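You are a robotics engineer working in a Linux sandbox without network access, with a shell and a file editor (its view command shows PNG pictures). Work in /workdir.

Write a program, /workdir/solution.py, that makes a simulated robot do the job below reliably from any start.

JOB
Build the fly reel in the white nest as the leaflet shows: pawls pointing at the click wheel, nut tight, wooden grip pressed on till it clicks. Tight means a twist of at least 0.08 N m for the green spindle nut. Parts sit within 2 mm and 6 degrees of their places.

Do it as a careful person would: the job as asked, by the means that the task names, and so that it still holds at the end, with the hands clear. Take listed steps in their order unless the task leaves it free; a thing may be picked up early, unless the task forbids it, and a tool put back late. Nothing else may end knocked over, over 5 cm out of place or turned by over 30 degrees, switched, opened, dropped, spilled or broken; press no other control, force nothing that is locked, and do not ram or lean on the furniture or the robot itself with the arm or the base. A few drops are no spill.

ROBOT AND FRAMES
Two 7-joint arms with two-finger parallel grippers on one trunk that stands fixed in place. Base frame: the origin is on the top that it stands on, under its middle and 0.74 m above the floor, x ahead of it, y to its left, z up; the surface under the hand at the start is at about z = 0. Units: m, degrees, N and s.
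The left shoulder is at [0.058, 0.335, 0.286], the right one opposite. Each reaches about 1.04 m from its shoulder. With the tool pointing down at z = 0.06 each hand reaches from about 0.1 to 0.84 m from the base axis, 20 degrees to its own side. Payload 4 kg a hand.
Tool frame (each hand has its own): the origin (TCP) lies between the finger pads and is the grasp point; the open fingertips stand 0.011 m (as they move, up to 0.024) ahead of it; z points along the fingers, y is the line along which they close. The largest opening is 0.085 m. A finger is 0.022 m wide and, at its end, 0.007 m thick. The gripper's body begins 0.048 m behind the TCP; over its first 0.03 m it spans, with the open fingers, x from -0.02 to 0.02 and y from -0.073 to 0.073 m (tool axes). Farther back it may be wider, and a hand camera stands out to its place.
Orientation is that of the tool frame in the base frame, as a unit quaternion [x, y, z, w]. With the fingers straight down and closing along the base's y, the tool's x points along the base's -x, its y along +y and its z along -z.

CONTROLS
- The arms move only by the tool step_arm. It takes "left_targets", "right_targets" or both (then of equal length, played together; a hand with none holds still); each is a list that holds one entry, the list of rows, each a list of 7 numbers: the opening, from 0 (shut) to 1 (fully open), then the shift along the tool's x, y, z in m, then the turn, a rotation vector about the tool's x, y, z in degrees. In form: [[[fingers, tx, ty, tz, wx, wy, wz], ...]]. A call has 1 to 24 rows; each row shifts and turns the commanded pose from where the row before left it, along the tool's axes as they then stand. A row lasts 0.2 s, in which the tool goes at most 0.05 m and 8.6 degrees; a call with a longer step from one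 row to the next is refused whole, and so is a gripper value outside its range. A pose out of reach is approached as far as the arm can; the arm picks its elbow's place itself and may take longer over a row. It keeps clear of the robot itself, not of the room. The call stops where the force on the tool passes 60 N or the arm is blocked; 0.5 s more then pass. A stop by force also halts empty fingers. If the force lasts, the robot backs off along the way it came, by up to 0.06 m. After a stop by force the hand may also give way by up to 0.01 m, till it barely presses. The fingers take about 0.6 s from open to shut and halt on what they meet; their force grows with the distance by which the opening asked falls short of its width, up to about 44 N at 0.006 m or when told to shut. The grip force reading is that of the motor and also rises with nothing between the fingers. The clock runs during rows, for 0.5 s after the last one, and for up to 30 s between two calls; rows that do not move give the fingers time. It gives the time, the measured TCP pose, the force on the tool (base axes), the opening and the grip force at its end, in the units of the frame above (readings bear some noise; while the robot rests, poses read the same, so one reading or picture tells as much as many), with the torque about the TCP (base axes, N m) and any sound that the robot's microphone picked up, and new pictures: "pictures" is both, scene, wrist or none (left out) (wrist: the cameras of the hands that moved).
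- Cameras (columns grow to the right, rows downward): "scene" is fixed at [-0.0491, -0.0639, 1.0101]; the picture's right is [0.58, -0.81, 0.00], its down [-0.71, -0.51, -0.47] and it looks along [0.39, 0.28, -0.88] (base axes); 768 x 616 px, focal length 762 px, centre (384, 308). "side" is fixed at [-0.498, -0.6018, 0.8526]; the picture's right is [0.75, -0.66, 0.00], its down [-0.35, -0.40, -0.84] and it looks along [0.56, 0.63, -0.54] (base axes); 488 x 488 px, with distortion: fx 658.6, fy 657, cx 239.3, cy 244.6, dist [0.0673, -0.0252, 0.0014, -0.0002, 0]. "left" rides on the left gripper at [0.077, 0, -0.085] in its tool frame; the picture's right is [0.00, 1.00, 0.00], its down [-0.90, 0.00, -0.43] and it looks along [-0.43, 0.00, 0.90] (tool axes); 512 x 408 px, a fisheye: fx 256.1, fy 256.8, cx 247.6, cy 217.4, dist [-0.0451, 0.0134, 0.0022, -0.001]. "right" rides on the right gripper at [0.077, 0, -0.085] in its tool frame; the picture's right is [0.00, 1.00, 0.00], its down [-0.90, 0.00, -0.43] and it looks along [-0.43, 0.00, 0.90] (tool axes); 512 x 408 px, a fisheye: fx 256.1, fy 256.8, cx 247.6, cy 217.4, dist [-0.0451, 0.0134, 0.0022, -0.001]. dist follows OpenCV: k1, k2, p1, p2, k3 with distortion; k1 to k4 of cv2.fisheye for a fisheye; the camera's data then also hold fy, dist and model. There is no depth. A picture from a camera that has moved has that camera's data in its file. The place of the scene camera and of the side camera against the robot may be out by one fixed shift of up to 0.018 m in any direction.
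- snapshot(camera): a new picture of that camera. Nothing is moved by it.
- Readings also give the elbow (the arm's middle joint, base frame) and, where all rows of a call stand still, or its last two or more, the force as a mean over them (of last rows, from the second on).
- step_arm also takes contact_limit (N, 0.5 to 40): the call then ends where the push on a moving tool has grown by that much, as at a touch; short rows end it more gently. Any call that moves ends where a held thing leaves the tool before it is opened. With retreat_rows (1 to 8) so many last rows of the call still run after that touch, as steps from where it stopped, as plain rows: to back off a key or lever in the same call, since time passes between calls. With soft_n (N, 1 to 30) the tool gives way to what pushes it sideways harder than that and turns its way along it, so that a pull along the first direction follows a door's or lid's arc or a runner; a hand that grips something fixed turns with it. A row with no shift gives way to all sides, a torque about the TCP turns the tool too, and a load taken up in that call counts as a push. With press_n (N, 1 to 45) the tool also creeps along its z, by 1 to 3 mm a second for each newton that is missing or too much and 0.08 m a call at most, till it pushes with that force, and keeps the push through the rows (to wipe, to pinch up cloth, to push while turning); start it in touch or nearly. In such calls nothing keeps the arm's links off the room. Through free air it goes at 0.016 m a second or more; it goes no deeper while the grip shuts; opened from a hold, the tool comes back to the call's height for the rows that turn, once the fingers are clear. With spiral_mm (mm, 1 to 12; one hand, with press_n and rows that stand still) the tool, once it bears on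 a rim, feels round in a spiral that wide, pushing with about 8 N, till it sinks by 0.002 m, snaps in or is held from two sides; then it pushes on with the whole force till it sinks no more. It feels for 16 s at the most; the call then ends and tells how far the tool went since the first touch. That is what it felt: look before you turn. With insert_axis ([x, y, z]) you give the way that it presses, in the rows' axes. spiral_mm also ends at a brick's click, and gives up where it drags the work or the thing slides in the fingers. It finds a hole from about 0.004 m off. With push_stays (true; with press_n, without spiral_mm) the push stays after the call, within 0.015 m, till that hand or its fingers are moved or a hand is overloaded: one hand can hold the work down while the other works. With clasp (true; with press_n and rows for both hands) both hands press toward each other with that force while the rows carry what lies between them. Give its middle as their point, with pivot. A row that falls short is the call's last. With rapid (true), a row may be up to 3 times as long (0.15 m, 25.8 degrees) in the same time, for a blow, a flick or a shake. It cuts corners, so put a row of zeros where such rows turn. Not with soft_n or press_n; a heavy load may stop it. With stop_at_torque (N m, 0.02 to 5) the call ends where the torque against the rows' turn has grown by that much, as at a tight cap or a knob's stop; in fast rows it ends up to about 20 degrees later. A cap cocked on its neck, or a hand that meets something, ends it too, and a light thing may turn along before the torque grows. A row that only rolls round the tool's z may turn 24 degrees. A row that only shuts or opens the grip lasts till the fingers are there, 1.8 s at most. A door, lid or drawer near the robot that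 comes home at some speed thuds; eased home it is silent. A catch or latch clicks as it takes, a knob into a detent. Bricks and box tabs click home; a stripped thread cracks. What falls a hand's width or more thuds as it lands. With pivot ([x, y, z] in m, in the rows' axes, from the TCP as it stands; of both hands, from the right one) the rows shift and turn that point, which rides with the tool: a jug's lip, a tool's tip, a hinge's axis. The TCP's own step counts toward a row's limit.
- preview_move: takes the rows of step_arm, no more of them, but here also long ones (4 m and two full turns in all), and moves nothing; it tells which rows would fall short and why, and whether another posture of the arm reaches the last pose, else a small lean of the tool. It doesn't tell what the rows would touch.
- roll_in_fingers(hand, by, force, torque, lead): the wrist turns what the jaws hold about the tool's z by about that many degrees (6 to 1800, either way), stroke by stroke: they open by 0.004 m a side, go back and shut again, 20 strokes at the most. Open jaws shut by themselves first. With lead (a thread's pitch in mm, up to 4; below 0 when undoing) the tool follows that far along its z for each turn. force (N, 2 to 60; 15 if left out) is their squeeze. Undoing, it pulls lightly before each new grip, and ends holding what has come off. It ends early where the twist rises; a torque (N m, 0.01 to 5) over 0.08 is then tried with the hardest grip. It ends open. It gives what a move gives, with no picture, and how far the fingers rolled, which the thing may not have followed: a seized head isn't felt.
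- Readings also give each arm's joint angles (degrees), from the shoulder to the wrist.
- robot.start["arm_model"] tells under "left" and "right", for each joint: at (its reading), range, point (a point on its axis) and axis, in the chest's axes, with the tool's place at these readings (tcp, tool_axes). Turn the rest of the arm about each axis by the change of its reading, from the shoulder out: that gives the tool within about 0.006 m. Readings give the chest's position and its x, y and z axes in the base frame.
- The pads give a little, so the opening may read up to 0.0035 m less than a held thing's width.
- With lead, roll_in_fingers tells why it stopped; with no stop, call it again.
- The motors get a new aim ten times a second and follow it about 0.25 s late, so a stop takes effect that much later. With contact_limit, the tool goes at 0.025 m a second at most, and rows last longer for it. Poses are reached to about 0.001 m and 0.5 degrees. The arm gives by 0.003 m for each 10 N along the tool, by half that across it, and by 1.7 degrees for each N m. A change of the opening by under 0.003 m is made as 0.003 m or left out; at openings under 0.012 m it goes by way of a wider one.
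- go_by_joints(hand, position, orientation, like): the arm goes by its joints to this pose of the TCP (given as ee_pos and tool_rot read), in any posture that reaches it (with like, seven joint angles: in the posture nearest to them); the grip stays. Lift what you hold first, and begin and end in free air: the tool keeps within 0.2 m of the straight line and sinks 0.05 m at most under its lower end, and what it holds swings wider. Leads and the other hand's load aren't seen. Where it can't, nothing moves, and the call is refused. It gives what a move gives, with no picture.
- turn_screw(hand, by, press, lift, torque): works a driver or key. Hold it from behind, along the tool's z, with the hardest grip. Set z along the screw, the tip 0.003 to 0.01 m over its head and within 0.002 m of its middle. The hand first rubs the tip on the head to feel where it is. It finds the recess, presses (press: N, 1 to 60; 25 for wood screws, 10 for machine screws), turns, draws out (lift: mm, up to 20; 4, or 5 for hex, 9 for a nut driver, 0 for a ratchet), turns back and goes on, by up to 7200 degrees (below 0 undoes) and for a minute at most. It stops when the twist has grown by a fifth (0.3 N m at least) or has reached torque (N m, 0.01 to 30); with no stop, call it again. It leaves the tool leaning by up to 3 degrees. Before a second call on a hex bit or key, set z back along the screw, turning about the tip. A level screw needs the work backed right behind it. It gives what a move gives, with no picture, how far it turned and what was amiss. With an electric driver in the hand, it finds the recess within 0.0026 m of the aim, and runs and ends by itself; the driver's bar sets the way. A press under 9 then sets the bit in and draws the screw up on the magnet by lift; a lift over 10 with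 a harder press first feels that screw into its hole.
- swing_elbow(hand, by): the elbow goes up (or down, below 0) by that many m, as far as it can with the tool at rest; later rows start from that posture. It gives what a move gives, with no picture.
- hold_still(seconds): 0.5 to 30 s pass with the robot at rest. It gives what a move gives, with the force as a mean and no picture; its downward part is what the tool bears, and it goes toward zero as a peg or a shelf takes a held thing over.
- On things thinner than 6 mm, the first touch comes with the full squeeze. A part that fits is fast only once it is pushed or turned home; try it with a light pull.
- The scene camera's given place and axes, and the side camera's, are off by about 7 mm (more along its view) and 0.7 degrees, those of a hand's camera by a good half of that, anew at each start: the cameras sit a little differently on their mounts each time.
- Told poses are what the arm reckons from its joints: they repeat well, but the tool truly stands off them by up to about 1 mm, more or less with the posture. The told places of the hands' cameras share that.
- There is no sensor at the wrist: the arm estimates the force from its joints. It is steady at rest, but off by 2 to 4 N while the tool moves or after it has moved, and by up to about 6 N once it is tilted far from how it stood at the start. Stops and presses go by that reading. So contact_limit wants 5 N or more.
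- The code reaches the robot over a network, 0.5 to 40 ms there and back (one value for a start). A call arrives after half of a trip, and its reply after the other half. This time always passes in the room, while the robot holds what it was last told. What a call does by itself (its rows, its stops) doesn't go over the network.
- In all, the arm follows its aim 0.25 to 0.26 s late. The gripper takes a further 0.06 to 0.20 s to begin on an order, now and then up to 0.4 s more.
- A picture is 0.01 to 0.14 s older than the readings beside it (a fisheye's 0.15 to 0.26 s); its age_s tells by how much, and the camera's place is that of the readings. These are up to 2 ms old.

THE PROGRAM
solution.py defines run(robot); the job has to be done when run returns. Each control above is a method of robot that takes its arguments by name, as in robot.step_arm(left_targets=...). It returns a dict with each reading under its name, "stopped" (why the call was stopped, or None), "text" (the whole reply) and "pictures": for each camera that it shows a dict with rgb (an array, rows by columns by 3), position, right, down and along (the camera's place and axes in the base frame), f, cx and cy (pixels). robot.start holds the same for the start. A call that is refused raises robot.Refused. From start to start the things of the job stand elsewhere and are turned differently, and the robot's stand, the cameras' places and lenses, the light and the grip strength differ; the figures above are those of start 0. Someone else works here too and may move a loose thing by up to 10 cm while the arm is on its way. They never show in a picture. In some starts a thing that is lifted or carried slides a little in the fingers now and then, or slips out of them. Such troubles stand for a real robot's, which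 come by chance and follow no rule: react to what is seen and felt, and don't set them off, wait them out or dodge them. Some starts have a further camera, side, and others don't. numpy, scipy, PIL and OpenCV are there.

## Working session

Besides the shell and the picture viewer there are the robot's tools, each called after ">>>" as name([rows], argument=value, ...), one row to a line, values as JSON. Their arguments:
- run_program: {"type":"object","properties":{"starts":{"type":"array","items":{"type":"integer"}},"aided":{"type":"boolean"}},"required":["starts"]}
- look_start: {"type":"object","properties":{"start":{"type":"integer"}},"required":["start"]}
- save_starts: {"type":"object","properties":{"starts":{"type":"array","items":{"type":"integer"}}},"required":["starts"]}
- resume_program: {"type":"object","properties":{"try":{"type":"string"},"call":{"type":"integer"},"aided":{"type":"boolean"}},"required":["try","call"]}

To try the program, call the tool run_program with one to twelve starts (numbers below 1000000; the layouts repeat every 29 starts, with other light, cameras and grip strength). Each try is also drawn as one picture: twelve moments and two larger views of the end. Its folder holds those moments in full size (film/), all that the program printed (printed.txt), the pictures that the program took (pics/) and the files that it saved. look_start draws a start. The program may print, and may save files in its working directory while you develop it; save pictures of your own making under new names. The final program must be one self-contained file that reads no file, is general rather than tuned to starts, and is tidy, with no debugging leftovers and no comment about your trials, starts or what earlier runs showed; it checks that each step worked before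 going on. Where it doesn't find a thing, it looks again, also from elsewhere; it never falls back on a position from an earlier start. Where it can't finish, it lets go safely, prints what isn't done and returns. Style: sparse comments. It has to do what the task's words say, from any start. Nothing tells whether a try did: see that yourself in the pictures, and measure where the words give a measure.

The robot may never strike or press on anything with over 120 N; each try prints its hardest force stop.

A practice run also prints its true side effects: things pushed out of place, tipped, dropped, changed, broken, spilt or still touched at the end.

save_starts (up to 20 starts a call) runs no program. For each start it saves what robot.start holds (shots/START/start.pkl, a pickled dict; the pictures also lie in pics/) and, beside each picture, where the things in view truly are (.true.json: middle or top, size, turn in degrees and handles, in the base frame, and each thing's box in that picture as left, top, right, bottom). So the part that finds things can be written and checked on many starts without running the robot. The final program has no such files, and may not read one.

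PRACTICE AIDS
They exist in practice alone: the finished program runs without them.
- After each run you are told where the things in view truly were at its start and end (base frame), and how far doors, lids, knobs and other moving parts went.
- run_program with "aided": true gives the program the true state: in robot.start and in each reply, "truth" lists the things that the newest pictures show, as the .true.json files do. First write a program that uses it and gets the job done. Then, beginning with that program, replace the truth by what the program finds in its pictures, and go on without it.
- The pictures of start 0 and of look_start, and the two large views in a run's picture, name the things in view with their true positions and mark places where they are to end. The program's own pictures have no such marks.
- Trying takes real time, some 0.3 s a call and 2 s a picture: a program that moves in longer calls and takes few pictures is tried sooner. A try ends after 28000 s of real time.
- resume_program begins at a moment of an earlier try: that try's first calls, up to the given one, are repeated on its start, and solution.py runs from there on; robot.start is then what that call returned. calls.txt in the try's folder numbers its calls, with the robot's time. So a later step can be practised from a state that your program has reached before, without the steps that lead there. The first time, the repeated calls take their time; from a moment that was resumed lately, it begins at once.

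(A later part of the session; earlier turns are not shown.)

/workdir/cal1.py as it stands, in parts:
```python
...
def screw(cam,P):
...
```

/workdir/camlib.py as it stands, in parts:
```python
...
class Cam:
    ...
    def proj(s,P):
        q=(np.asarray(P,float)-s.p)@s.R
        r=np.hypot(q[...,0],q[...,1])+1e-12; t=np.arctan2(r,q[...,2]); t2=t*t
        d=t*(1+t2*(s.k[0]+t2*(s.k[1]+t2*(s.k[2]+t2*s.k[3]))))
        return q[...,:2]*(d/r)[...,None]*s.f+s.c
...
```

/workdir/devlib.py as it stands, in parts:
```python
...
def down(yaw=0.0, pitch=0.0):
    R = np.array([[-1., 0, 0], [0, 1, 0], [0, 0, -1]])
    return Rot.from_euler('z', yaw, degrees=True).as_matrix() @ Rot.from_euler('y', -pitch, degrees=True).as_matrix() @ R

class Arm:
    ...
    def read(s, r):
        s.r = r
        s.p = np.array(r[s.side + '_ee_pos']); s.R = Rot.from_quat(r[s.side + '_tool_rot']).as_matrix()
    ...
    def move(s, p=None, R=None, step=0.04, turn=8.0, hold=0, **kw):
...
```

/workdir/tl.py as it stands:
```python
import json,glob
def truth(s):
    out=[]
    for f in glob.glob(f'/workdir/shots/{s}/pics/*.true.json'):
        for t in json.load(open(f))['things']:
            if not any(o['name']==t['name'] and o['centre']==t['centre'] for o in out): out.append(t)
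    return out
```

>>> run_program(starts=[13])

```text
start 13: the program ran to its end; ended at 163 s after 183 calls; force stops 0; side effects: none; picture: runs/005_start13/film.png
truly, at the start (base frame, m): fly reel frame middle [0.349, 0.294, 0.031], turned -21.0 degrees; bronze click wheel middle [0.149, 0.047, 0.004], turned 8.0 degrees; red pawl middle [0.081, 0.047, 0.004], turned -45.0 degrees; pawl spring middle [0.251, -0.156, 0.004], turned 53.0 degrees; small spool bearing middle [0.126, 0.142, 0.004], turned -66.0 degrees; red pawl middle [0.222, -0.103, 0.004], turned -153.0 degrees; pawl spring middle [0.205, -0.003, 0.004], turned 167.0 degrees; small spool bearing middle [0.44, 0.169, 0.004], turned -78.0 degrees; brass bearing spacer middle [0.041, 0.216, 0.007], turned 31.0 degrees; fly reel spool middle [0.33, -0.047, 0.02], turned 163.0 degrees; green spindle nut middle [0.224, 0.231, 0.007], turned 139.0 degrees; wooden grip middle [0.169, 0.218, 0.007], turned -67.0 degrees; fly reel leaflet middle [0.572, 0.108, 0.133], turned -88.0 degrees; knurled rotor nut middle [0.348, -0.243, 0.007], turned -88.0 degrees; winged drag nut middle [0.399, -0.292, 0.01], turned -88.0 degrees; rusty bearing middle [0.278, -0.245, 0.006], turned -88.0 degrees
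truly, at the end (base frame, m): fly reel frame middle [0.349, 0.294, 0.031], turned -21.0 degrees; bronze click wheel middle [0.149, 0.047, 0.004], turned 8.0 degrees; red pawl middle [0.081, 0.047, 0.004], turned -45.0 degrees; pawl spring middle [0.251, -0.156, 0.004], turned 53.0 degrees; small spool bearing middle [0.126, 0.142, 0.004], turned -66.0 degrees; red pawl middle [0.222, -0.103, 0.004], turned -153.0 degrees; pawl spring middle [0.205, -0.003, 0.004], turned 167.0 degrees; small spool bearing middle [0.44, 0.169, 0.004], turned -78.0 degrees; brass bearing spacer middle [0.041, 0.216, 0.007], turned 31.0 degrees; fly reel spool middle [0.33, -0.047, 0.02], turned 163.0 degrees; green spindle nut middle [0.224, 0.231, 0.007], turned 139.0 degrees; wooden grip middle [0.169, 0.218, 0.007], turned -67.0 degrees; knurled rotor nut middle [0.348, -0.243, 0.007], turned -88.0 degrees; rusty bearing middle [0.278, -0.245, 0.006], turned -88.0 degrees; winged drag nut middle [0.399, -0.292, 0.01], turned -88.0 degrees; bearing retainer middle [0.33, -0.304, 0.005], turned -88.0 degrees
2512 0.05  ] err [-1.14 -0.01  0.4 ] [-0.12 -0.04  0.03] None 133.2 [0.7, 2.1, -0.3] 0.0256 0.1
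move right [0.169 0.218 0.05 ] err [-1.   0.5  1.2] [0.3  0.08 0.1 ] None 134.5 [-0.6, 0.0, -2.2] 0.0256 0.1
move right [0.169 0.218 0.1  ] err [-0.3 -0.2  0.3] [0.39 0.21 0.13] None 135.4 [0.2, -1.7, -0.6] 0.0256 0.0
move right [0.169 0.218 0.1  ] err [-0.6  0.1  0.5] [ -5.51 -14.56  49.77] None 137.1 [0.2, 1.2, -1.9] 0.0256 0.2
move right [0.2022 0.1398 0.05  ] err [58.19 54.74 22.8 ] [ -5.6  -14.51  49.94] None 138.4 [1.8, -0.2, 0.2] 0.0256 0.0
move right [0.169 0.218 0.05 ] err [ 66.3 -17.4  16.9] [ 0.62 -5.29 37.08] None 139.5 [2.0, 2.3, 0.1] 0.0256 0.1
move right [0.2353 0.2006 0.1   ] err [-0.3 -0.3  0.8] [0.03 0.22 0.1 ] None 140.2 [0.4, 1.6, -0.7] 0.0256 0.1
move right [0.041 0.216 0.1  ] err [156.4 -12.5  -0.1] [-26.77  -3.82  93.8 ] None 143.1 [1.8, 1.1, -0.3] 0.0256 0.0
move right [-0.0326  0.1735  0.05  ] err [230.11  30.1   50.2 ] [-10.35  -7.31  96.1 ] None 143.8 [1.8, 1.2, -0.2] 0.0256 0.0
move right [0.041 0.216 0.05 ] err [156.5 -12.4  50.2] [ 0.69 -9.58 96.96] None 144.5 [1.6, 1.3, -0.3] 0.0256 0.1
move right [0.1975 0.2036 0.1   ] err [ 0.  -0.1  0.2] [0. 0. 0.] None 145.2 [1.6, 1.2, -0.3] 0.0256 0.0
move right [ 0.33  -0.047  0.1  ] err [-0.4 -0.8 -0.1] [0.31 0.08 0.16] None 147.5 [-1.1, -0.1, 0.0] 0.0256 0.1
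move right [ 0.3725 -0.1206  0.075 ] err [-0.3  -0.59 -0.2 ] [ 0.29 -0.02  0.02] None 148.8 [0.7, 2.4, 1.4] 0.0256 0.0
move right [ 0.33  -0.047  0.075] err [-0.5 -0.6 -0.5] [ 0.01 -0.12 -0.25] None 150.1 [1.6, 2.5, 2.0] 0.0256 0.0
move right [ 0.33  -0.047  0.1  ] err [-0.2 -0.5  0.4] [ 0.11 -0.18 -0.23] None 151.0 [1.2, 1.3, 1.0] 0.0256 0.0
move right [ 0.33  -0.047  0.1  ] err [ 0.4 -1.3 -0.6] [-0.08 -0.14 -0.45] None 153.9 [-0.5, 0.6, -0.7] 0.0256 0.2
move right [ 0.2564 -0.0895  0.075 ] err [-0.49 -0.5  -0.1 ] [-0.03 -0.14 -0.29] None 155.2 [-0.7, 1.5, 0.0] 0.0256 0.0
move right [ 0.33  -0.047  0.075] err [ 0.1 -1.   0.1] [-0.03 -0.04 -0.21] None 156.5 [-0.7, 0.0, 1.2] 0.0256 0.1
move right [ 0.33  -0.047  0.1  ] err [-0.7 -0.4 -0.3] [ 0.03 -0.26 -0.2 ] None 157.2 [1.3, 1.2, 1.1] 0.0256 0.1
move right [ 0.33  -0.047  0.1  ] err [-0.1 -0.6 -0.3] [ 0.1  -0.06 -0.  ] None 160.1 [0.6, 0.2, -0.3] 0.0256 0.1
move right [0.2875 0.0266 0.075 ] err [-0.3   0.09  0.1 ] [ 0.21 -0.25 -0.11] None 161.4 [-0.5, -0.5, 1.0] 0.0256 0.0
move right [ 0.33  -0.047  0.075] err [-0.3 -0.8  0.2] [ 0.31 -0.09 -0.07] None 162.7 [-0.4, 4.4, -0.6] 0.0256 0.0
```

```bash
cd /workdir; sed -n 1,112p runs/005_start13/printed.txt | cut -c1-190 | sed -n '28,200p'| cut -c1-150; cat > t.py <<'E'
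from camlib import *
exec(open('cal1.py').read().split("c0=Cam")[0].split("L=pickle")[1].split("\n",1)[1])
L=pickle.load(open('runs/005_start13/log.pkl','rb'))
corr=np.r_[np.array([-1.479,-1.243,7.713])/1000,np.radians([0.184,0.579,-0.343])]
P0=np.array([[358.923,160.513,6.744],[362.405,44.756,6.484],[242.701,41.154,6.216],[239.254,157.009,6.414]])/1000
for e in L:
    if e['tag'] in('fine','nest'):
        c=Cam(e['pic'],corr); o=[(P,screw(c,P)) for P in P0]; o=[a for a in o if a[1] is not None]
        tcp=c.p+0; 
        pt=np.array(e['read']['right_ee_pos'])
        def res(x):
            return np.concatenate([c.proj(P-x)-uv for P,uv in o])
        r=least_squares(res,np.zeros(3),x_scale=1e-3)
        cmdcam=e['cp']+e['cR']@[0.0769,0.001,-0.0852]
        print(len(o),'cmd',(e['cp']-L[0]['cp'])*1000,'told-cmd',(pt-e['cp'])*1000,'toldcam-cmd',(e['pic']['position']-cmdcam)*1000,'vis-toldcam',r.x*1000,'vis-cmd',(e['pic']['position']-cmdcam+r.x)*1000,r.fun.std().round(2))
ims=[e['pic']['rgb'][...,::-1] for e in L if e['tag'] not in ('fine','nest','touch')]
print(len(ims))
ims+=[ims[0]*0]*4
ims=[i[0:330,90:410] for i in ims]
cv2.imwrite('v/a.png',np.vstack([np.hstack(ims[i:i+7]) for i in range(0,28,7)]))
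E
python3 t.py
```

```text
move right [0.301 0.101 0.04 ] err [-0.4 -0.2  0.8] [-0.    0.23 -0.  ] None 29.1 [1.2, 1.6, 0.2] 0.0853 0.0
move right [ 0.25 -0.    0.12] err [0.5 0.2 0.3] [-0.    0.16 -0.16] None 32.0 [0.5, 1.2, 1.3] 0.0853 0.0
move right [0.22 0.08 0.05] err [-0.5  0.1  0.5] [-0.    0.16 -0.  ] None 33.3 [0.3, 1.5, 0.1] 0.0853 0.0
move right [0.19 0.1  0.05] err [-0.8  0.1  0.9] [ 0.    0.   -0.16] None 34.0 [-1.4, -0.1, -0.1] 0.0853 0.1
move right [0.19  0.11  0.035] err [0.1 0.6 1.9] [ 0.23 -0.11  0.  ] None 37.7 [1.9, 1.0, -0.5] 0.0 27.4
move right [0.19 0.11 0.  ] err [ 0.1  0.6 23.9] [0.23 0.   0.  ] stopped in row 5 (right hand): the force on the tool changed by as much as was asked
[0.1901 0.1106 0.0239] stopped in row 5 (right hand): the force on the tool changed by as much as was asked; the commanded pose now lies on the row's 
move right [0.1901 0.1106 0.0239] err [ 0.1 -0.1  0. ] [-0.   -0.11 -0.  ] None 40.3 [-0.7, 1.0, 0.2] 0.0 27.4
[0.1902 0.1105 0.0239]
move right [0.1901 0.1106 0.0249] err [ 0.4  0.1 -0. ] [-0.   -0.11 -0.  ] None 41.4 [0.3, 0.9, -0.5] 0.0 27.7
[0.1905 0.1107 0.0249]
move right [0.1901 0.1106 0.0259] err [0.2 0.1 0.1] [-0.   -0.11 -0.  ] None 42.6 [-0.4, -0.1, -0.4] 0.0 27.5
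[0.1903 0.1107 0.026 ]
move right [0.19  0.11  0.035] err [-0.2 -0.5  0.3] [ 0.11 -0.11 -0.  ] None 43.3 [0.7, 1.0, -0.7] 0.0 27.2
move right [0.19  0.11  0.035] err [-0.1 -0.3  0.3] [-0.23  0.    0.  ] None 44.8 [0.7, 0.5, -0.6] 0.008 0.1
move right [0.19 0.11 0.  ] err [-0.5  0.  24.3] [-0.34  0.    0.  ] stopped in row 5 (right hand): the force on the tool changed by as much as was as
[0.1895 0.11   0.0243] stopped in row 5 (right hand): the force on the tool changed by as much as was asked; the commanded pose now lies on the row's 
move right [0.1895 0.11   0.0243] err [0.1 0.2 0.1] [0.11 0.   0.  ] None 47.3 [0.5, 0.9, 0.0] 0.008 0.2
[0.1896 0.1102 0.0244]
move right [0.1895 0.11   0.0253] err [0.2 0.2 0.1] [0.11 0.   0.  ] None 48.4 [0.1, 0.5, -0.2] 0.008 0.1
[0.1897 0.1102 0.0254]
move right [0.1895 0.11   0.0263] err [0.2 0.1 0. ] [0.11 0.   0.  ] None 49.5 [0.7, 0.0, 0.6] 0.008 0.1
[0.1897 0.1101 0.0263]
move right [0.19  0.11  0.035] err [ 0.6 -0.2 -0.2] [0.11 0.   0.  ] None 50.2 [1.0, 0.8, 1.1] 0.008 0.0
move right [0.19  0.11  0.035] err [ 0.6 -0.3 -0.3] [ 0.34 -0.11  0.  ] None 51.8 [0.9, 1.3, 0.8] 0.0168 0.1
move right [0.19 0.11 0.  ] err [ 0.8 -0.1 24.2] [0.23 0.   0.  ] stopped in row 5 (right hand): the force on the tool changed by as much as was asked
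[0.1908 0.1099 0.0242] stopped in row 5 (right hand): the force on the tool changed by as much as was asked; the commanded pose now lies on the row's 
move right [0.1908 0.1099 0.0242] err [ 0.  -0.1  0.1] [ 0.11 -0.11 -0.  ] None 54.4 [1.1, 1.8, 0.3] 0.0168 0.1
[0.1908 0.1098 0.0243]
move right [0.1908 0.1099 0.0252] err [ 0.  -0.2  0.2] [ 0.11 -0.11 -0.  ] None 55.5 [0.9, 1.6, 0.0] 0.0168 0.1
[0.1908 0.1097 0.0254]
move right [0.1908 0.1099 0.0262] err [ 0.  -0.1 -0.1] [ 0.11 -0.11 -0.  ] None 56.6 [1.0, 1.4, 0.1] 0.0168 0.2
[0.1908 0.1098 0.0261]
move right [0.19  0.11  0.035] err [-0.7  0.  -0.1] [ 0.11 -0.11 -0.  ] None 57.3 [1.2, 1.0, -2.2] 0.0168 0.0
move right [0.19  0.11  0.035] err [-0.7  0.2 -0.2] [-0.23  0.    0.  ] None 58.8 [1.1, 1.4, -2.1] 0.03 0.1
move right [0.19 0.11 0.  ] err [-0.1 -0.5 23.5] [-0.23  0.    0.  ] stopped in row 5 (right hand): the force on the tool changed by as much as was as
[0.1899 0.1095 0.0235] stopped in row 5 (right hand): the force on the tool changed by as much as was asked; the commanded pose now lies on the row's 
move right [0.1899 0.1095 0.0235] err [0.  0.  0.1] [0. 0. 0.] None 61.4 [-1.3, 1.8, -0.6] 0.03 0.1
[0.1899 0.1095 0.0236]
move right [0.1899 0.1095 0.0245] err [0.2 0.1 0.2] [0. 0. 0.] None 62.5 [-1.5, 2.2, -0.4] 0.03 0.0
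[0.1901 0.1096 0.0247]
move right [0.1899 0.1095 0.0255] err [0.1 0.3 0.3] [0. 0. 0.] None 63.6 [-1.1, 2.0, -0.5] 0.03 0.0
[0.19   0.1098 0.0258]
move right [0.19  0.11  0.035] err [-0.1  0.3 -0.1] [0.11 0.   0.  ] None 64.4 [0.0, 1.4, -1.1] 0.03 0.1
move right [0.19  0.11  0.035] err [-0.1  0.3 -0.2] [-0.11  0.    0.  ] None 65.9 [0.0, 1.3, -1.1] 0.0508 0.1
move right [0.19 0.11 0.  ] err [-0.7  0.9 20.9] [0.23 0.   0.  ] stopped in row 6 (right hand): the force on the tool changed by as much as was asked
[0.1893 0.1109 0.0209] stopped in row 6 (right hand): the force on the tool changed by as much as was asked; the commanded pose now lies on the row's 
move right [0.1893 0.1109 0.0209] err [-0.2 -1.2  0. ] [ 0.11 -0.11 -0.  ] None 68.6 [0.7, -0.6, 0.3] 0.0508 0.0
[0.1891 0.1097 0.0209]
move right [0.1893 0.1109 0.0219] err [-0.1 -1.1  0.1] [ 0.11 -0.11 -0.  ] None 69.7 [0.1, 0.0, -0.4] 0.0508 0.1
[0.1892 0.1098 0.022 ]
move right [0.1893 0.1109 0.0229] err [ 0. -1.  0.] [ 0.11 -0.11 -0.  ] None 70.8 [0.4, 0.7, -0.3] 0.0508 0.0
[0.1893 0.1099 0.0229]
move right [0.19  0.11  0.035] err [-0.3 -0.9  0. ] [ 0.11 -0.11 -0.  ] None 71.5 [0.3, 1.7, 0.8] 0.0508 0.1
move right [0.19  0.11  0.035] err [-0.2 -0.6  0. ] [-0.23  0.    0.  ] None 73.0 [-0.4, 1.4, 0.6] 0.0848 0.1
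move right [0.19 0.11 0.  ] err [ 0.8 -0.3 11.3] [-0.11  0.    0.  ] stopped in row 9 (right hand): the force on the tool changed by as much as was as
[0.1908 0.1097 0.0113] stopped in row 9 (right hand): the force on the tool changed by as much as was asked; the commanded pose now lies on the row's 
move right [0.1908 0.1097 0.0113] err [-0.5 -0.4  0. ] [-0.11  0.    0.  ] None 76.4 [0.4, -0.4, -0.5] 0.0848 0.3
[0.1903 0.1093 0.0113]
move right [0.1908 0.1097 0.0123] err [-0.2 -0.3 -0.1] [-0.11  0.    0.  ] None 77.5 [0.9, -0.4, -0.6] 0.0848 0.0
[0.1906 0.1094 0.0122]
move right [0.1908 0.1097 0.0133] err [-0.2 -0.3 -0.3] [-0.11  0.    0.  ] None 78.6 [1.3, -0.3, -1.1] 0.0848 0.1
[0.1906 0.1094 0.013 ]
move right [0.19  0.11  0.035] err [-0.4 -1.1 -0.6] [0. 0. 0.] None 79.3 [0.3, 0.5, -0.3] 0.0848 0.0
time_s: 75.3
left_ee_pos: [0.3498, 0.4497, 0.3005]
left_tool_rot: [-0.256, 0.967, -0.001, 0.0]
left_wrist_force: [-0.7, -0.4, 0.4]
left_moment: [0.19, -0.2, -0.16]
left_grip_width: 0.0853
left_grip_force: 0.1
left_joint angles: [-86.1, 37.2, -103.8, 104.4, 36.0, 86.6, 126.9]
left_elbow: [0.0639, 0.5798, 0.625]
right_ee_pos: [0.1908, 0.1097, 0.0113]
right_tool_rot: [0.0, 1.0, -0.001, 0.0]
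right_wrist_force: [0.4, -1.2, 0.2]
right_moment: [0.27, -0.01, 0.13]
right_grip_width: 0.0853
right_grip_force: 0.6
right_joint angles: [57.0, 47.6, -25.2, 103.2, 31.9, 36.5, 78.8]
right_elbow: [0.2331, -0.074, 0.5721]
right joints allow a turn about the tool's z of: [290.0, -120.0]
chest position: [0.0001, -0.0001, 0.2858]
chest axes: [[1.0, 0.0, 0.0], [0.0, 1.0, 0.0], [0.0, 0.0, 1.0]]
stopped in row 9 (right hand): the force on the tool changed by as much as was asked; the commanded pose now lies on the row's line, as far along as t
3 cmd [0. 0. 0.] told-cmd [-0.2  0.3 -0.5] toldcam-cmd [-0.231  0.616 -0.5  ] vis-toldcam [-0.247 -0.784 -0.502] vis-cmd [-0.478 -0.168 -1.002] 0.22
3 cmd [0. 0. 0.] told-cmd [-0.3  0.4 -0.2] toldcam-cmd [-0.131  0.316 -0.3  ] vis-toldcam [-0.046  0.07   0.061] vis-cmd [-0.176  0.386 -0.239] 0.08
4 cmd [0. 0. 0.] told-cmd [-0.3  0.4 -0.1] toldcam-cmd [-0.131  0.316 -0.2  ] vis-toldcam [0.044 0.146 0.167] vis-cmd [-0.087  0.463 -0.033] 0.1
4 cmd [0.2 0.  0. ] told-cmd [-0.5  0.4 -0.2] toldcam-cmd [-0.231  0.316 -0.3  ] vis-toldcam [-0.061  0.111  0.179] vis-cmd [-0.291  0.427 -0.121] 0.08
4 cmd [0.4 0.  0. ] told-cmd [-0.7  0.4 -0.2] toldcam-cmd [-0.531  0.316 -0.3  ] vis-toldcam [0.011 0.131 0.187] vis-cmd [-0.52   0.447 -0.113] 0.09
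4 cmd [0.6 0.  0. ] told-cmd [-0.9  0.4 -0.2] toldcam-cmd [-0.731  0.316 -0.3  ] vis-toldcam [0.029 0.12  0.19 ] vis-cmd [-0.702  0.436 -0.11 ] 0.09
3 cmd [0.8 0.  0. ] told-cmd [0.1 0.1 0.3] toldcam-cmd [-0.031  0.316  0.   ] vis-toldcam [ 0.104 -0.009  0.095] vis-cmd [0.074 0.307 0.095] 0.06
3 cmd [0.6 0.  0. ] told-cmd [0.2 0.1 0.1] toldcam-cmd [ 0.069  0.216 -0.2  ] vis-toldcam [0.169 0.015 0.019] vis-cmd [ 0.238  0.232 -0.181] 0.09
4 cmd [0.4 0.  0. ] told-cmd [0.4 0.1 0.2] toldcam-cmd [ 0.269  0.316 -0.1  ] vis-toldcam [ 0.171 -0.035  0.034] vis-cmd [ 0.44   0.281 -0.066] 0.06
4 cmd [0.2 0.  0. ] told-cmd [-0.4  0.5 -0.1] toldcam-cmd [-0.231  0.416 -0.2  ] vis-toldcam [-0.191  0.033 -0.078] vis-cmd [-0.422  0.449 -0.278] 0.1
4 cmd [0. 0. 0.] told-cmd [-0.1  0.5  0. ] toldcam-cmd [ 0.069  0.416 -0.1  ] vis-toldcam [-0.201  0.028 -0.006] vis-cmd [-0.132  0.444 -0.106] 0.1
3 cmd [0.  0.3 0. ] told-cmd [-0.1  0.2 -0.1] toldcam-cmd [ 0.069  0.116 -0.1  ] vis-toldcam [-0.228  0.01  -0.07 ] vis-cmd [-0.159  0.127 -0.17 ] 0.1
3 cmd [0.  0.6 0. ] told-cmd [-0.1 -0.1 -0.1] toldcam-cmd [ 0.069 -0.184 -0.1  ] vis-toldcam [-0.212  0.006 -0.075] vis-cmd [-0.143 -0.177 -0.175] 0.1
3 cmd [0.  0.9 0. ] told-cmd [0.  0.3 0. ] toldcam-cmd [-0.131  0.416 -0.1  ] vis-toldcam [0.385 0.164 0.213] vis-cmd [0.254 0.581 0.113] 0.1
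3 cmd [0.  0.6 0. ] told-cmd [ 0.   0.6 -0.1] toldcam-cmd [-0.031  0.716 -0.2  ] vis-toldcam [-0.03   0.109  0.035] vis-cmd [-0.061  0.825 -0.165] 0.13
3 cmd [0.  0.3 0. ] told-cmd [-0.3 -0.4 -0.2] toldcam-cmd [-0.331 -0.084 -0.2  ] vis-toldcam [ 0.219  0.291 -0.018] vis-cmd [-0.111  0.208 -0.218] 0.02
4 cmd [0. 0. 0.] told-cmd [-0.3 -0.1 -0.2] toldcam-cmd [-0.331  0.216 -0.2  ] vis-toldcam [0.178 0.192 0.022] vis-cmd [-0.153  0.409 -0.178] 0.08
3 cmd [  0.   0. -10.] told-cmd [-0.1 -0.2  0. ] toldcam-cmd [-0.131 -0.284  0.   ] vis-toldcam [ 0.166  0.099 -0.128] vis-cmd [ 0.035 -0.184 -0.128] 0.11
3 cmd [0. 0. 0.] told-cmd [-0.4  0.1  0.3] toldcam-cmd [-0.531  0.016  0.4  ] vis-toldcam [ 0.248  0.679 -0.435] vis-cmd [-0.282  0.695 -0.035] 0.03
4 cmd [30.  0.  0.] told-cmd [ 0.  -0.2  0.4] toldcam-cmd [ 0.269 -0.584  0.5  ] vis-toldcam [0.874 0.532 0.469] vis-cmd [ 1.144 -0.051  0.969] 0.16
3 cmd [-0.  0.  0.] told-cmd [0.2 0.1 0.2] toldcam-cmd [0.169 0.316 0.   ] vis-toldcam [-0.23  -0.031 -0.037] vis-cmd [-0.061  0.285 -0.037] 0.2
2 cmd [-0. 30.  0.] told-cmd [-0.6  0.3  0.1] toldcam-cmd [-0.731  0.516  0.   ] vis-toldcam [-0.181 -2.638  6.327] vis-cmd [-0.912 -2.121  6.327] 7.15
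2 cmd [-0.  0.  0.] told-cmd [-0.5 -0.1  0.1] toldcam-cmd [-0.531 -0.084  0.1  ] vis-toldcam [ 0.949  1.353 -0.241] vis-cmd [ 0.418  1.269 -0.141] 0.02
4 cmd [0. 0. 0.] told-cmd [-0.2  0.   0.3] toldcam-cmd [-0.3 -0.5  0. ] vis-toldcam [0.399 0.105 0.11 ] vis-cmd [ 0.099 -0.395  0.11 ] 0.14
3 cmd [0. 0. 0.] told-cmd [-0.2  0.6  0.4] toldcam-cmd [0.1 0.5 0.5] vis-toldcam [-0.327  0.163  0.121] vis-cmd [-0.227  0.663  0.621] 0.15
4 cmd [0. 0. 0.] told-cmd [-0.4 -0.2  0.8] toldcam-cmd [-0.2 -0.1  0.5] vis-toldcam [ 0.762  0.051 -0.712] vis-cmd [ 0.562 -0.049 -0.212] 0.2
28
```

View /workdir/v/a.png

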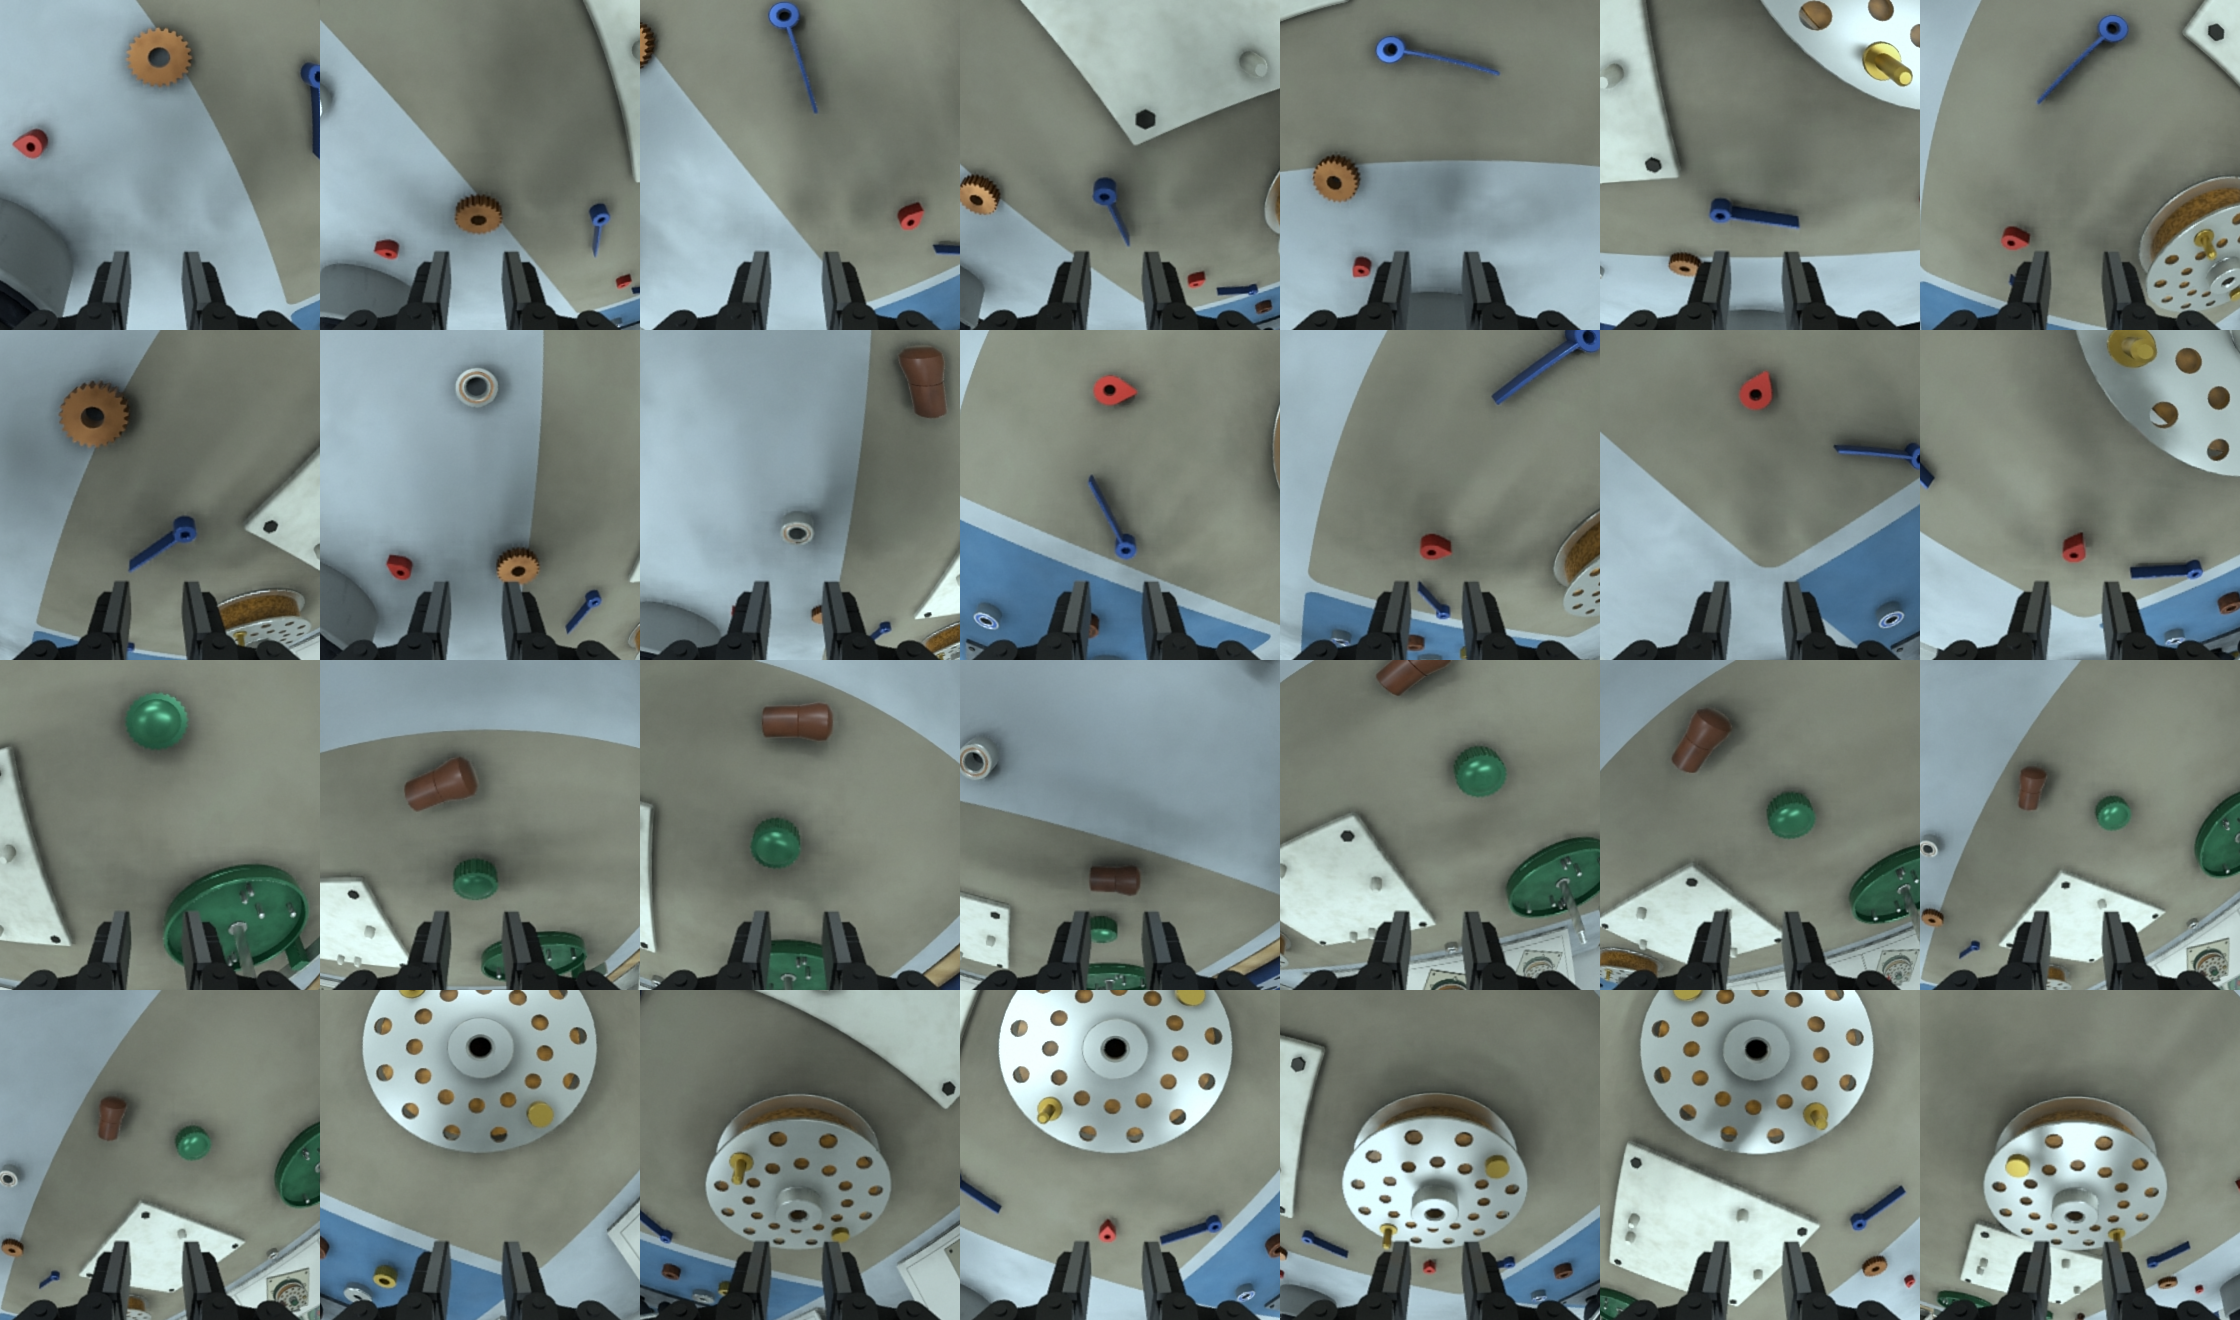

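```bash
cd /workdir; cat > t.py <<'E'
from tl import *
import numpy as np, cv2
col={'fly reel frame':(0,120,0),'bronze click wheel':(0,120,220),'red pawl':(0,0,255),'pawl spring':(255,0,0),'small spool bearing':(120,120,120),'brass bearing spacer':(0,200,220),'fly reel spool':(200,0,200),'green spindle nut':(0,220,0),'wooden grip':(20,50,110)}
im=np.full((900,1400,3),255,np.uint8)
f=lambda x,y:(int(800-y*1200),int(780-x*1200))
for x in np.arange(0,0.7,0.1): cv2.line(im,f(x,-1),f(x,1),(220,220,220)); cv2.putText(im,'%.1f'%x,f(x,0.66),0,0.5,(0,0,0))
for y in np.arange(-0.5,0.7,0.1): cv2.line(im,f(-1,y),f(1,y),(220,220,220)); cv2.putText(im,'%.1f'%y,f(-0.08,y),0,0.5,(0,0,0))
for b in ((0.06,0.33),(0.06,-0.33),(0,0)): cv2.circle(im,f(*b),55,(0,0,0),2)
for s in range(29):
    T=[t for t in truth(s)]
    P=[t for t in T if t['name'] in col]
    for t in P:
        p=f(*t['centre'][:2]); cv2.circle(im,p,6,col[t['name']],-1); cv2.putText(im,str(s),(p[0]+5,p[1]),0,0.4,(0,0,0))
    c=np.array([t['centre'][:2] for t in P]); D=np.linalg.norm(c[:,None]-c[None],axis=2)+np.eye(len(c))
    i,j=np.unravel_index(D.argmin(),D.shape)
    print(s,len(P),round(D.min(),3),P[i]['name'],P[j]['name'])
cv2.imwrite('v/a.png',im)
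E
python3 t.py; python3 - <<'E'
import cv2,numpy as np
a=[cv2.imread(f'/workdir/shots/{s}/pics/000_side.png') for s in (1,2,13,14,22,25,3,8)]
cv2.imwrite('/workdir/v/b.png',np.vstack([np.hstack(a[:4]),np.hstack(a[4:])]))
E
```

```text
0 12 0.057 bronze click wheel brass bearing spacer
1 12 0.056 bronze click wheel green spindle nut
2 12 0.054 bronze click wheel wooden grip
3 12 0.042 red pawl wooden grip
4 12 0.049 bronze click wheel red pawl
5 12 0.062 small spool bearing green spindle nut
6 12 0.058 small spool bearing green spindle nut
7 12 0.048 red pawl red pawl
8 12 0.037 red pawl red pawl
9 12 0.069 red pawl pawl spring
10 12 0.065 bronze click wheel red pawl
11 12 0.051 pawl spring green spindle nut
12 12 0.042 pawl spring wooden grip
13 12 0.057 green spindle nut wooden grip
14 12 0.053 small spool bearing green spindle nut
15 12 0.05 small spool bearing small spool bearing
16 12 0.043 small spool bearing brass bearing spacer
17 12 0.059 red pawl small spool bearing
18 12 0.061 red pawl red pawl
19 12 0.037 small spool bearing green spindle nut
20 12 0.07 bronze click wheel red pawl
21 12 0.053 green spindle nut wooden grip
22 12 0.056 brass bearing spacer wooden grip
23 12 0.055 pawl spring brass bearing spacer
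24 12 0.061 bronze click wheel wooden grip
25 12 0.041 red pawl red pawl
26 12 0.053 bronze click wheel pawl spring
27 12 0.056 red pawl pawl spring
28 12 0.049 bronze click wheel red pawl
```

View /workdir/v/a.png

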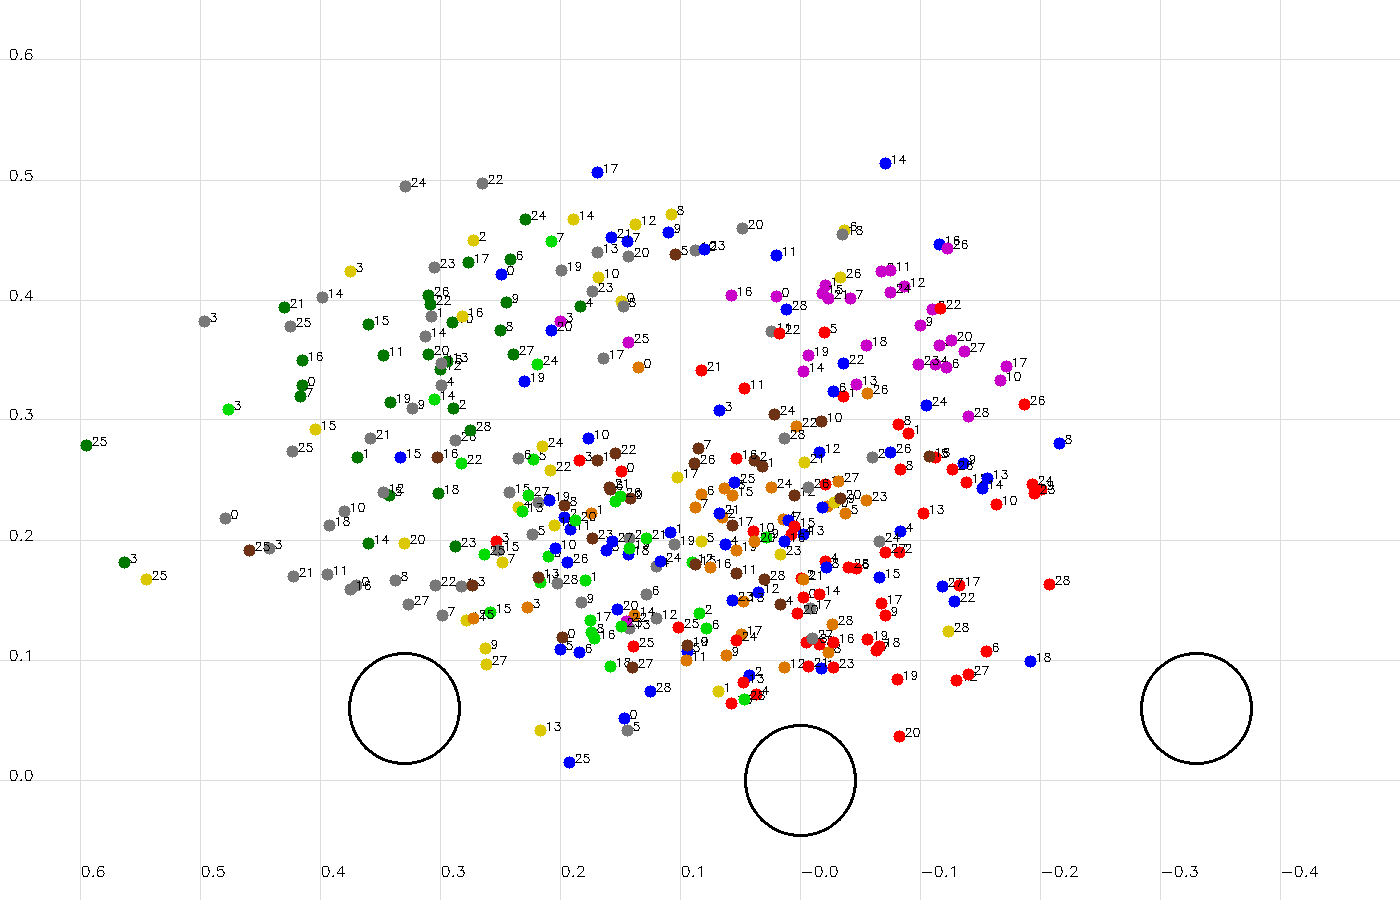

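View /workdir/v/b.png

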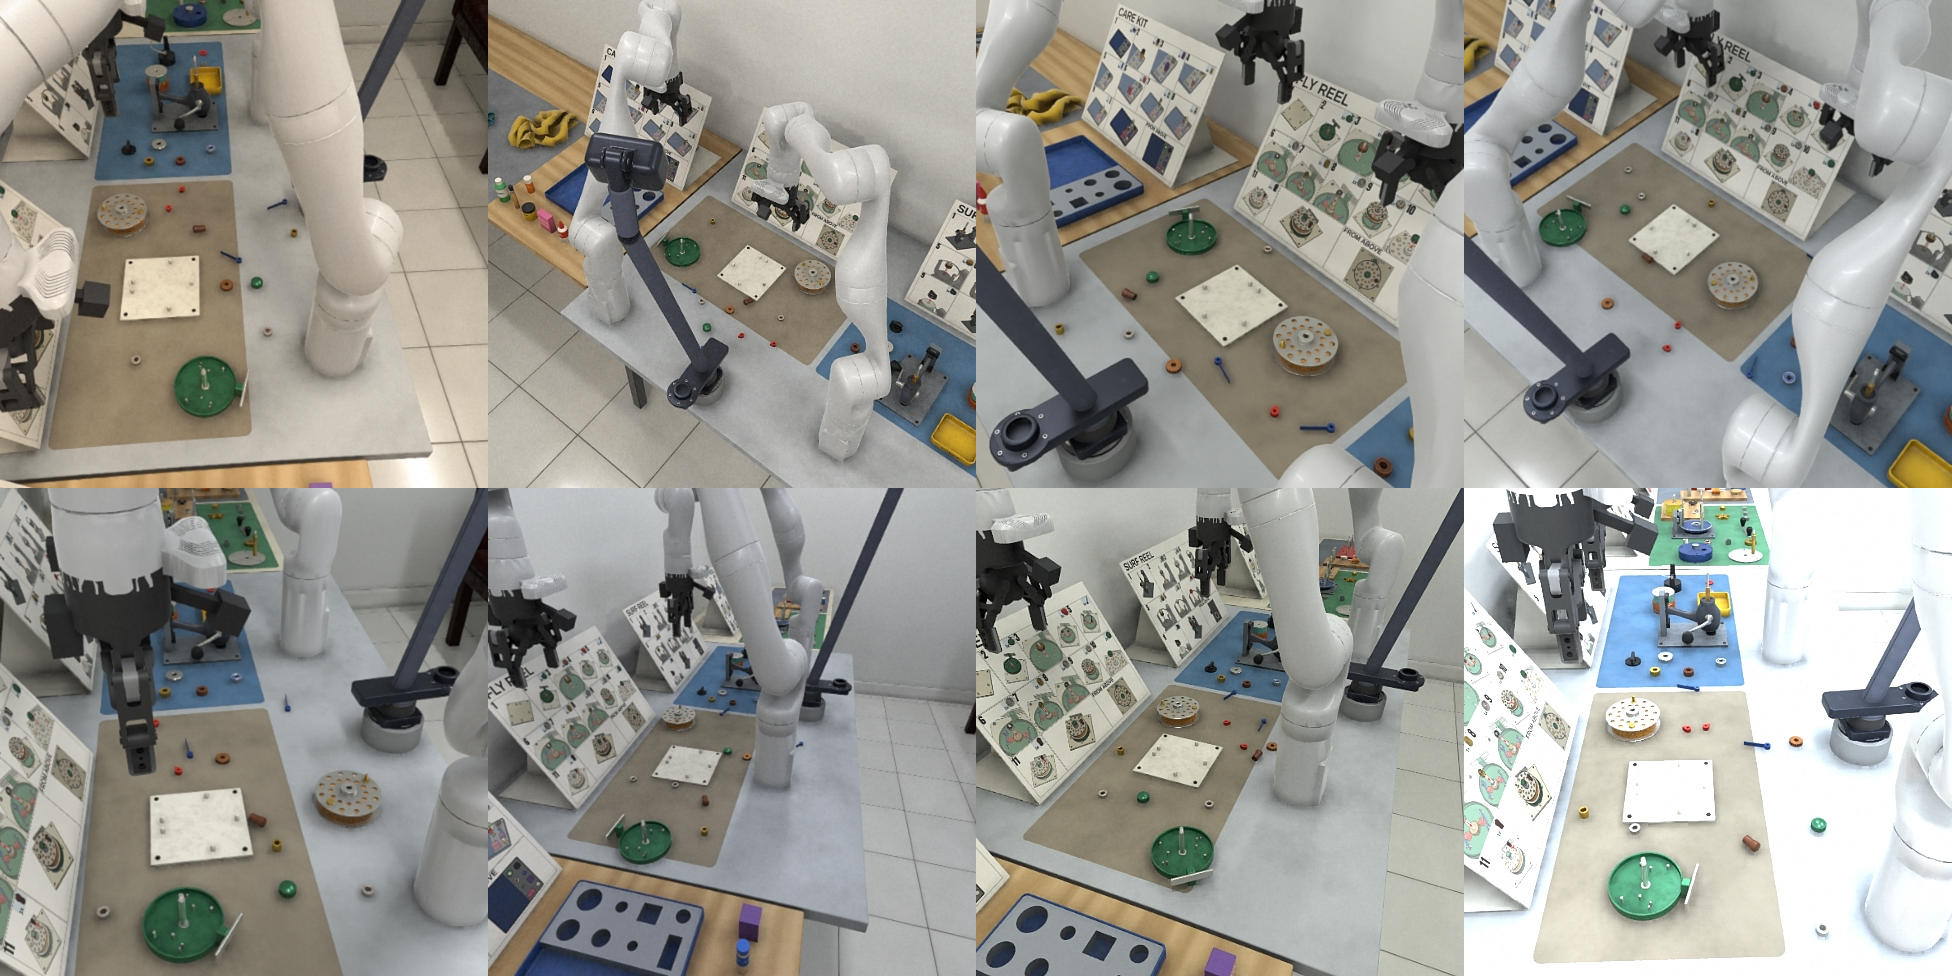

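```bash
cd /workdir; cat > exp.py <<'E'
import time
def run(robot):
    L, A = Arm(robot, 'left'), Arm(robot, 'right')
    def park(a, sgn):
        a.move([0.35, a.cp[1], 0.33])
        a.move([0.33, sgn*0.5, 0.36], down(sgn*150) if 0 else a.cR)
    L.move([0.35, 0.3, 0.33], down(80)); L.move([0.35, 0.45, 0.33], down(160)); L.move([0.15, 0.72, 0.35], down(240))
    print(L.r['left_joint angles'])
    A.move([0.3, 0.0, 0.15], down(-70)); A.move([0.3, 0.0, 0.15], down(-135))
    print(A.r['right_joint angles'])
    A.grip = L.grip = 0.35
    A.move(hold=4)
    out = {}
    def probe(a, x, y, yaw0):
        print('TARGET', a.side, x, y)
        for pitch in (-30, -15, 0):
            line = ''
            for dy in range(-150, 151, 30):
                R = down(yaw0 + dy, pitch)
                p = np.array([x, y, 0.002]) - R[:, 2] * 0.024 + [0, 0, 0.011 * abs(np.sin(np.radians(pitch)))]
                cp, cR = a.cp, a.cR
                rows = a.rows(p - R[:, 2] * 0.1, R, 1, 170)
                a.cp, a.cR = p - R[:, 2] * 0.1, R
                rows += a.rows(p, R, 1, 170)
                a.cp, a.cR = cp, cR
                t = time.time()
                r = robot.preview_move(**{a.side + '_targets': [rows]})
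                out[a.side, x, y, pitch, yaw0 + dy] = r['text']
                ok = 'short' not in r['text']
                line += ' %5d%s' % (yaw0 + dy, '+' if ok else ('-' if 'no clear posture' in r['text'] else 'p'))
            print(pitch, line, round(time.time() - t, 2))
    for x, y in ((0.041, 0.216), (0.097, 0.262), (0.162, 0.37), (0.067, 0.046), (0.094, -0.01)):
        probe(A, x, y, -135)
    pickle.dump(out, open('out.pkl', 'wb'))
E
cat devlib.py exp.py > solution.py
```

```text
(no output)
```

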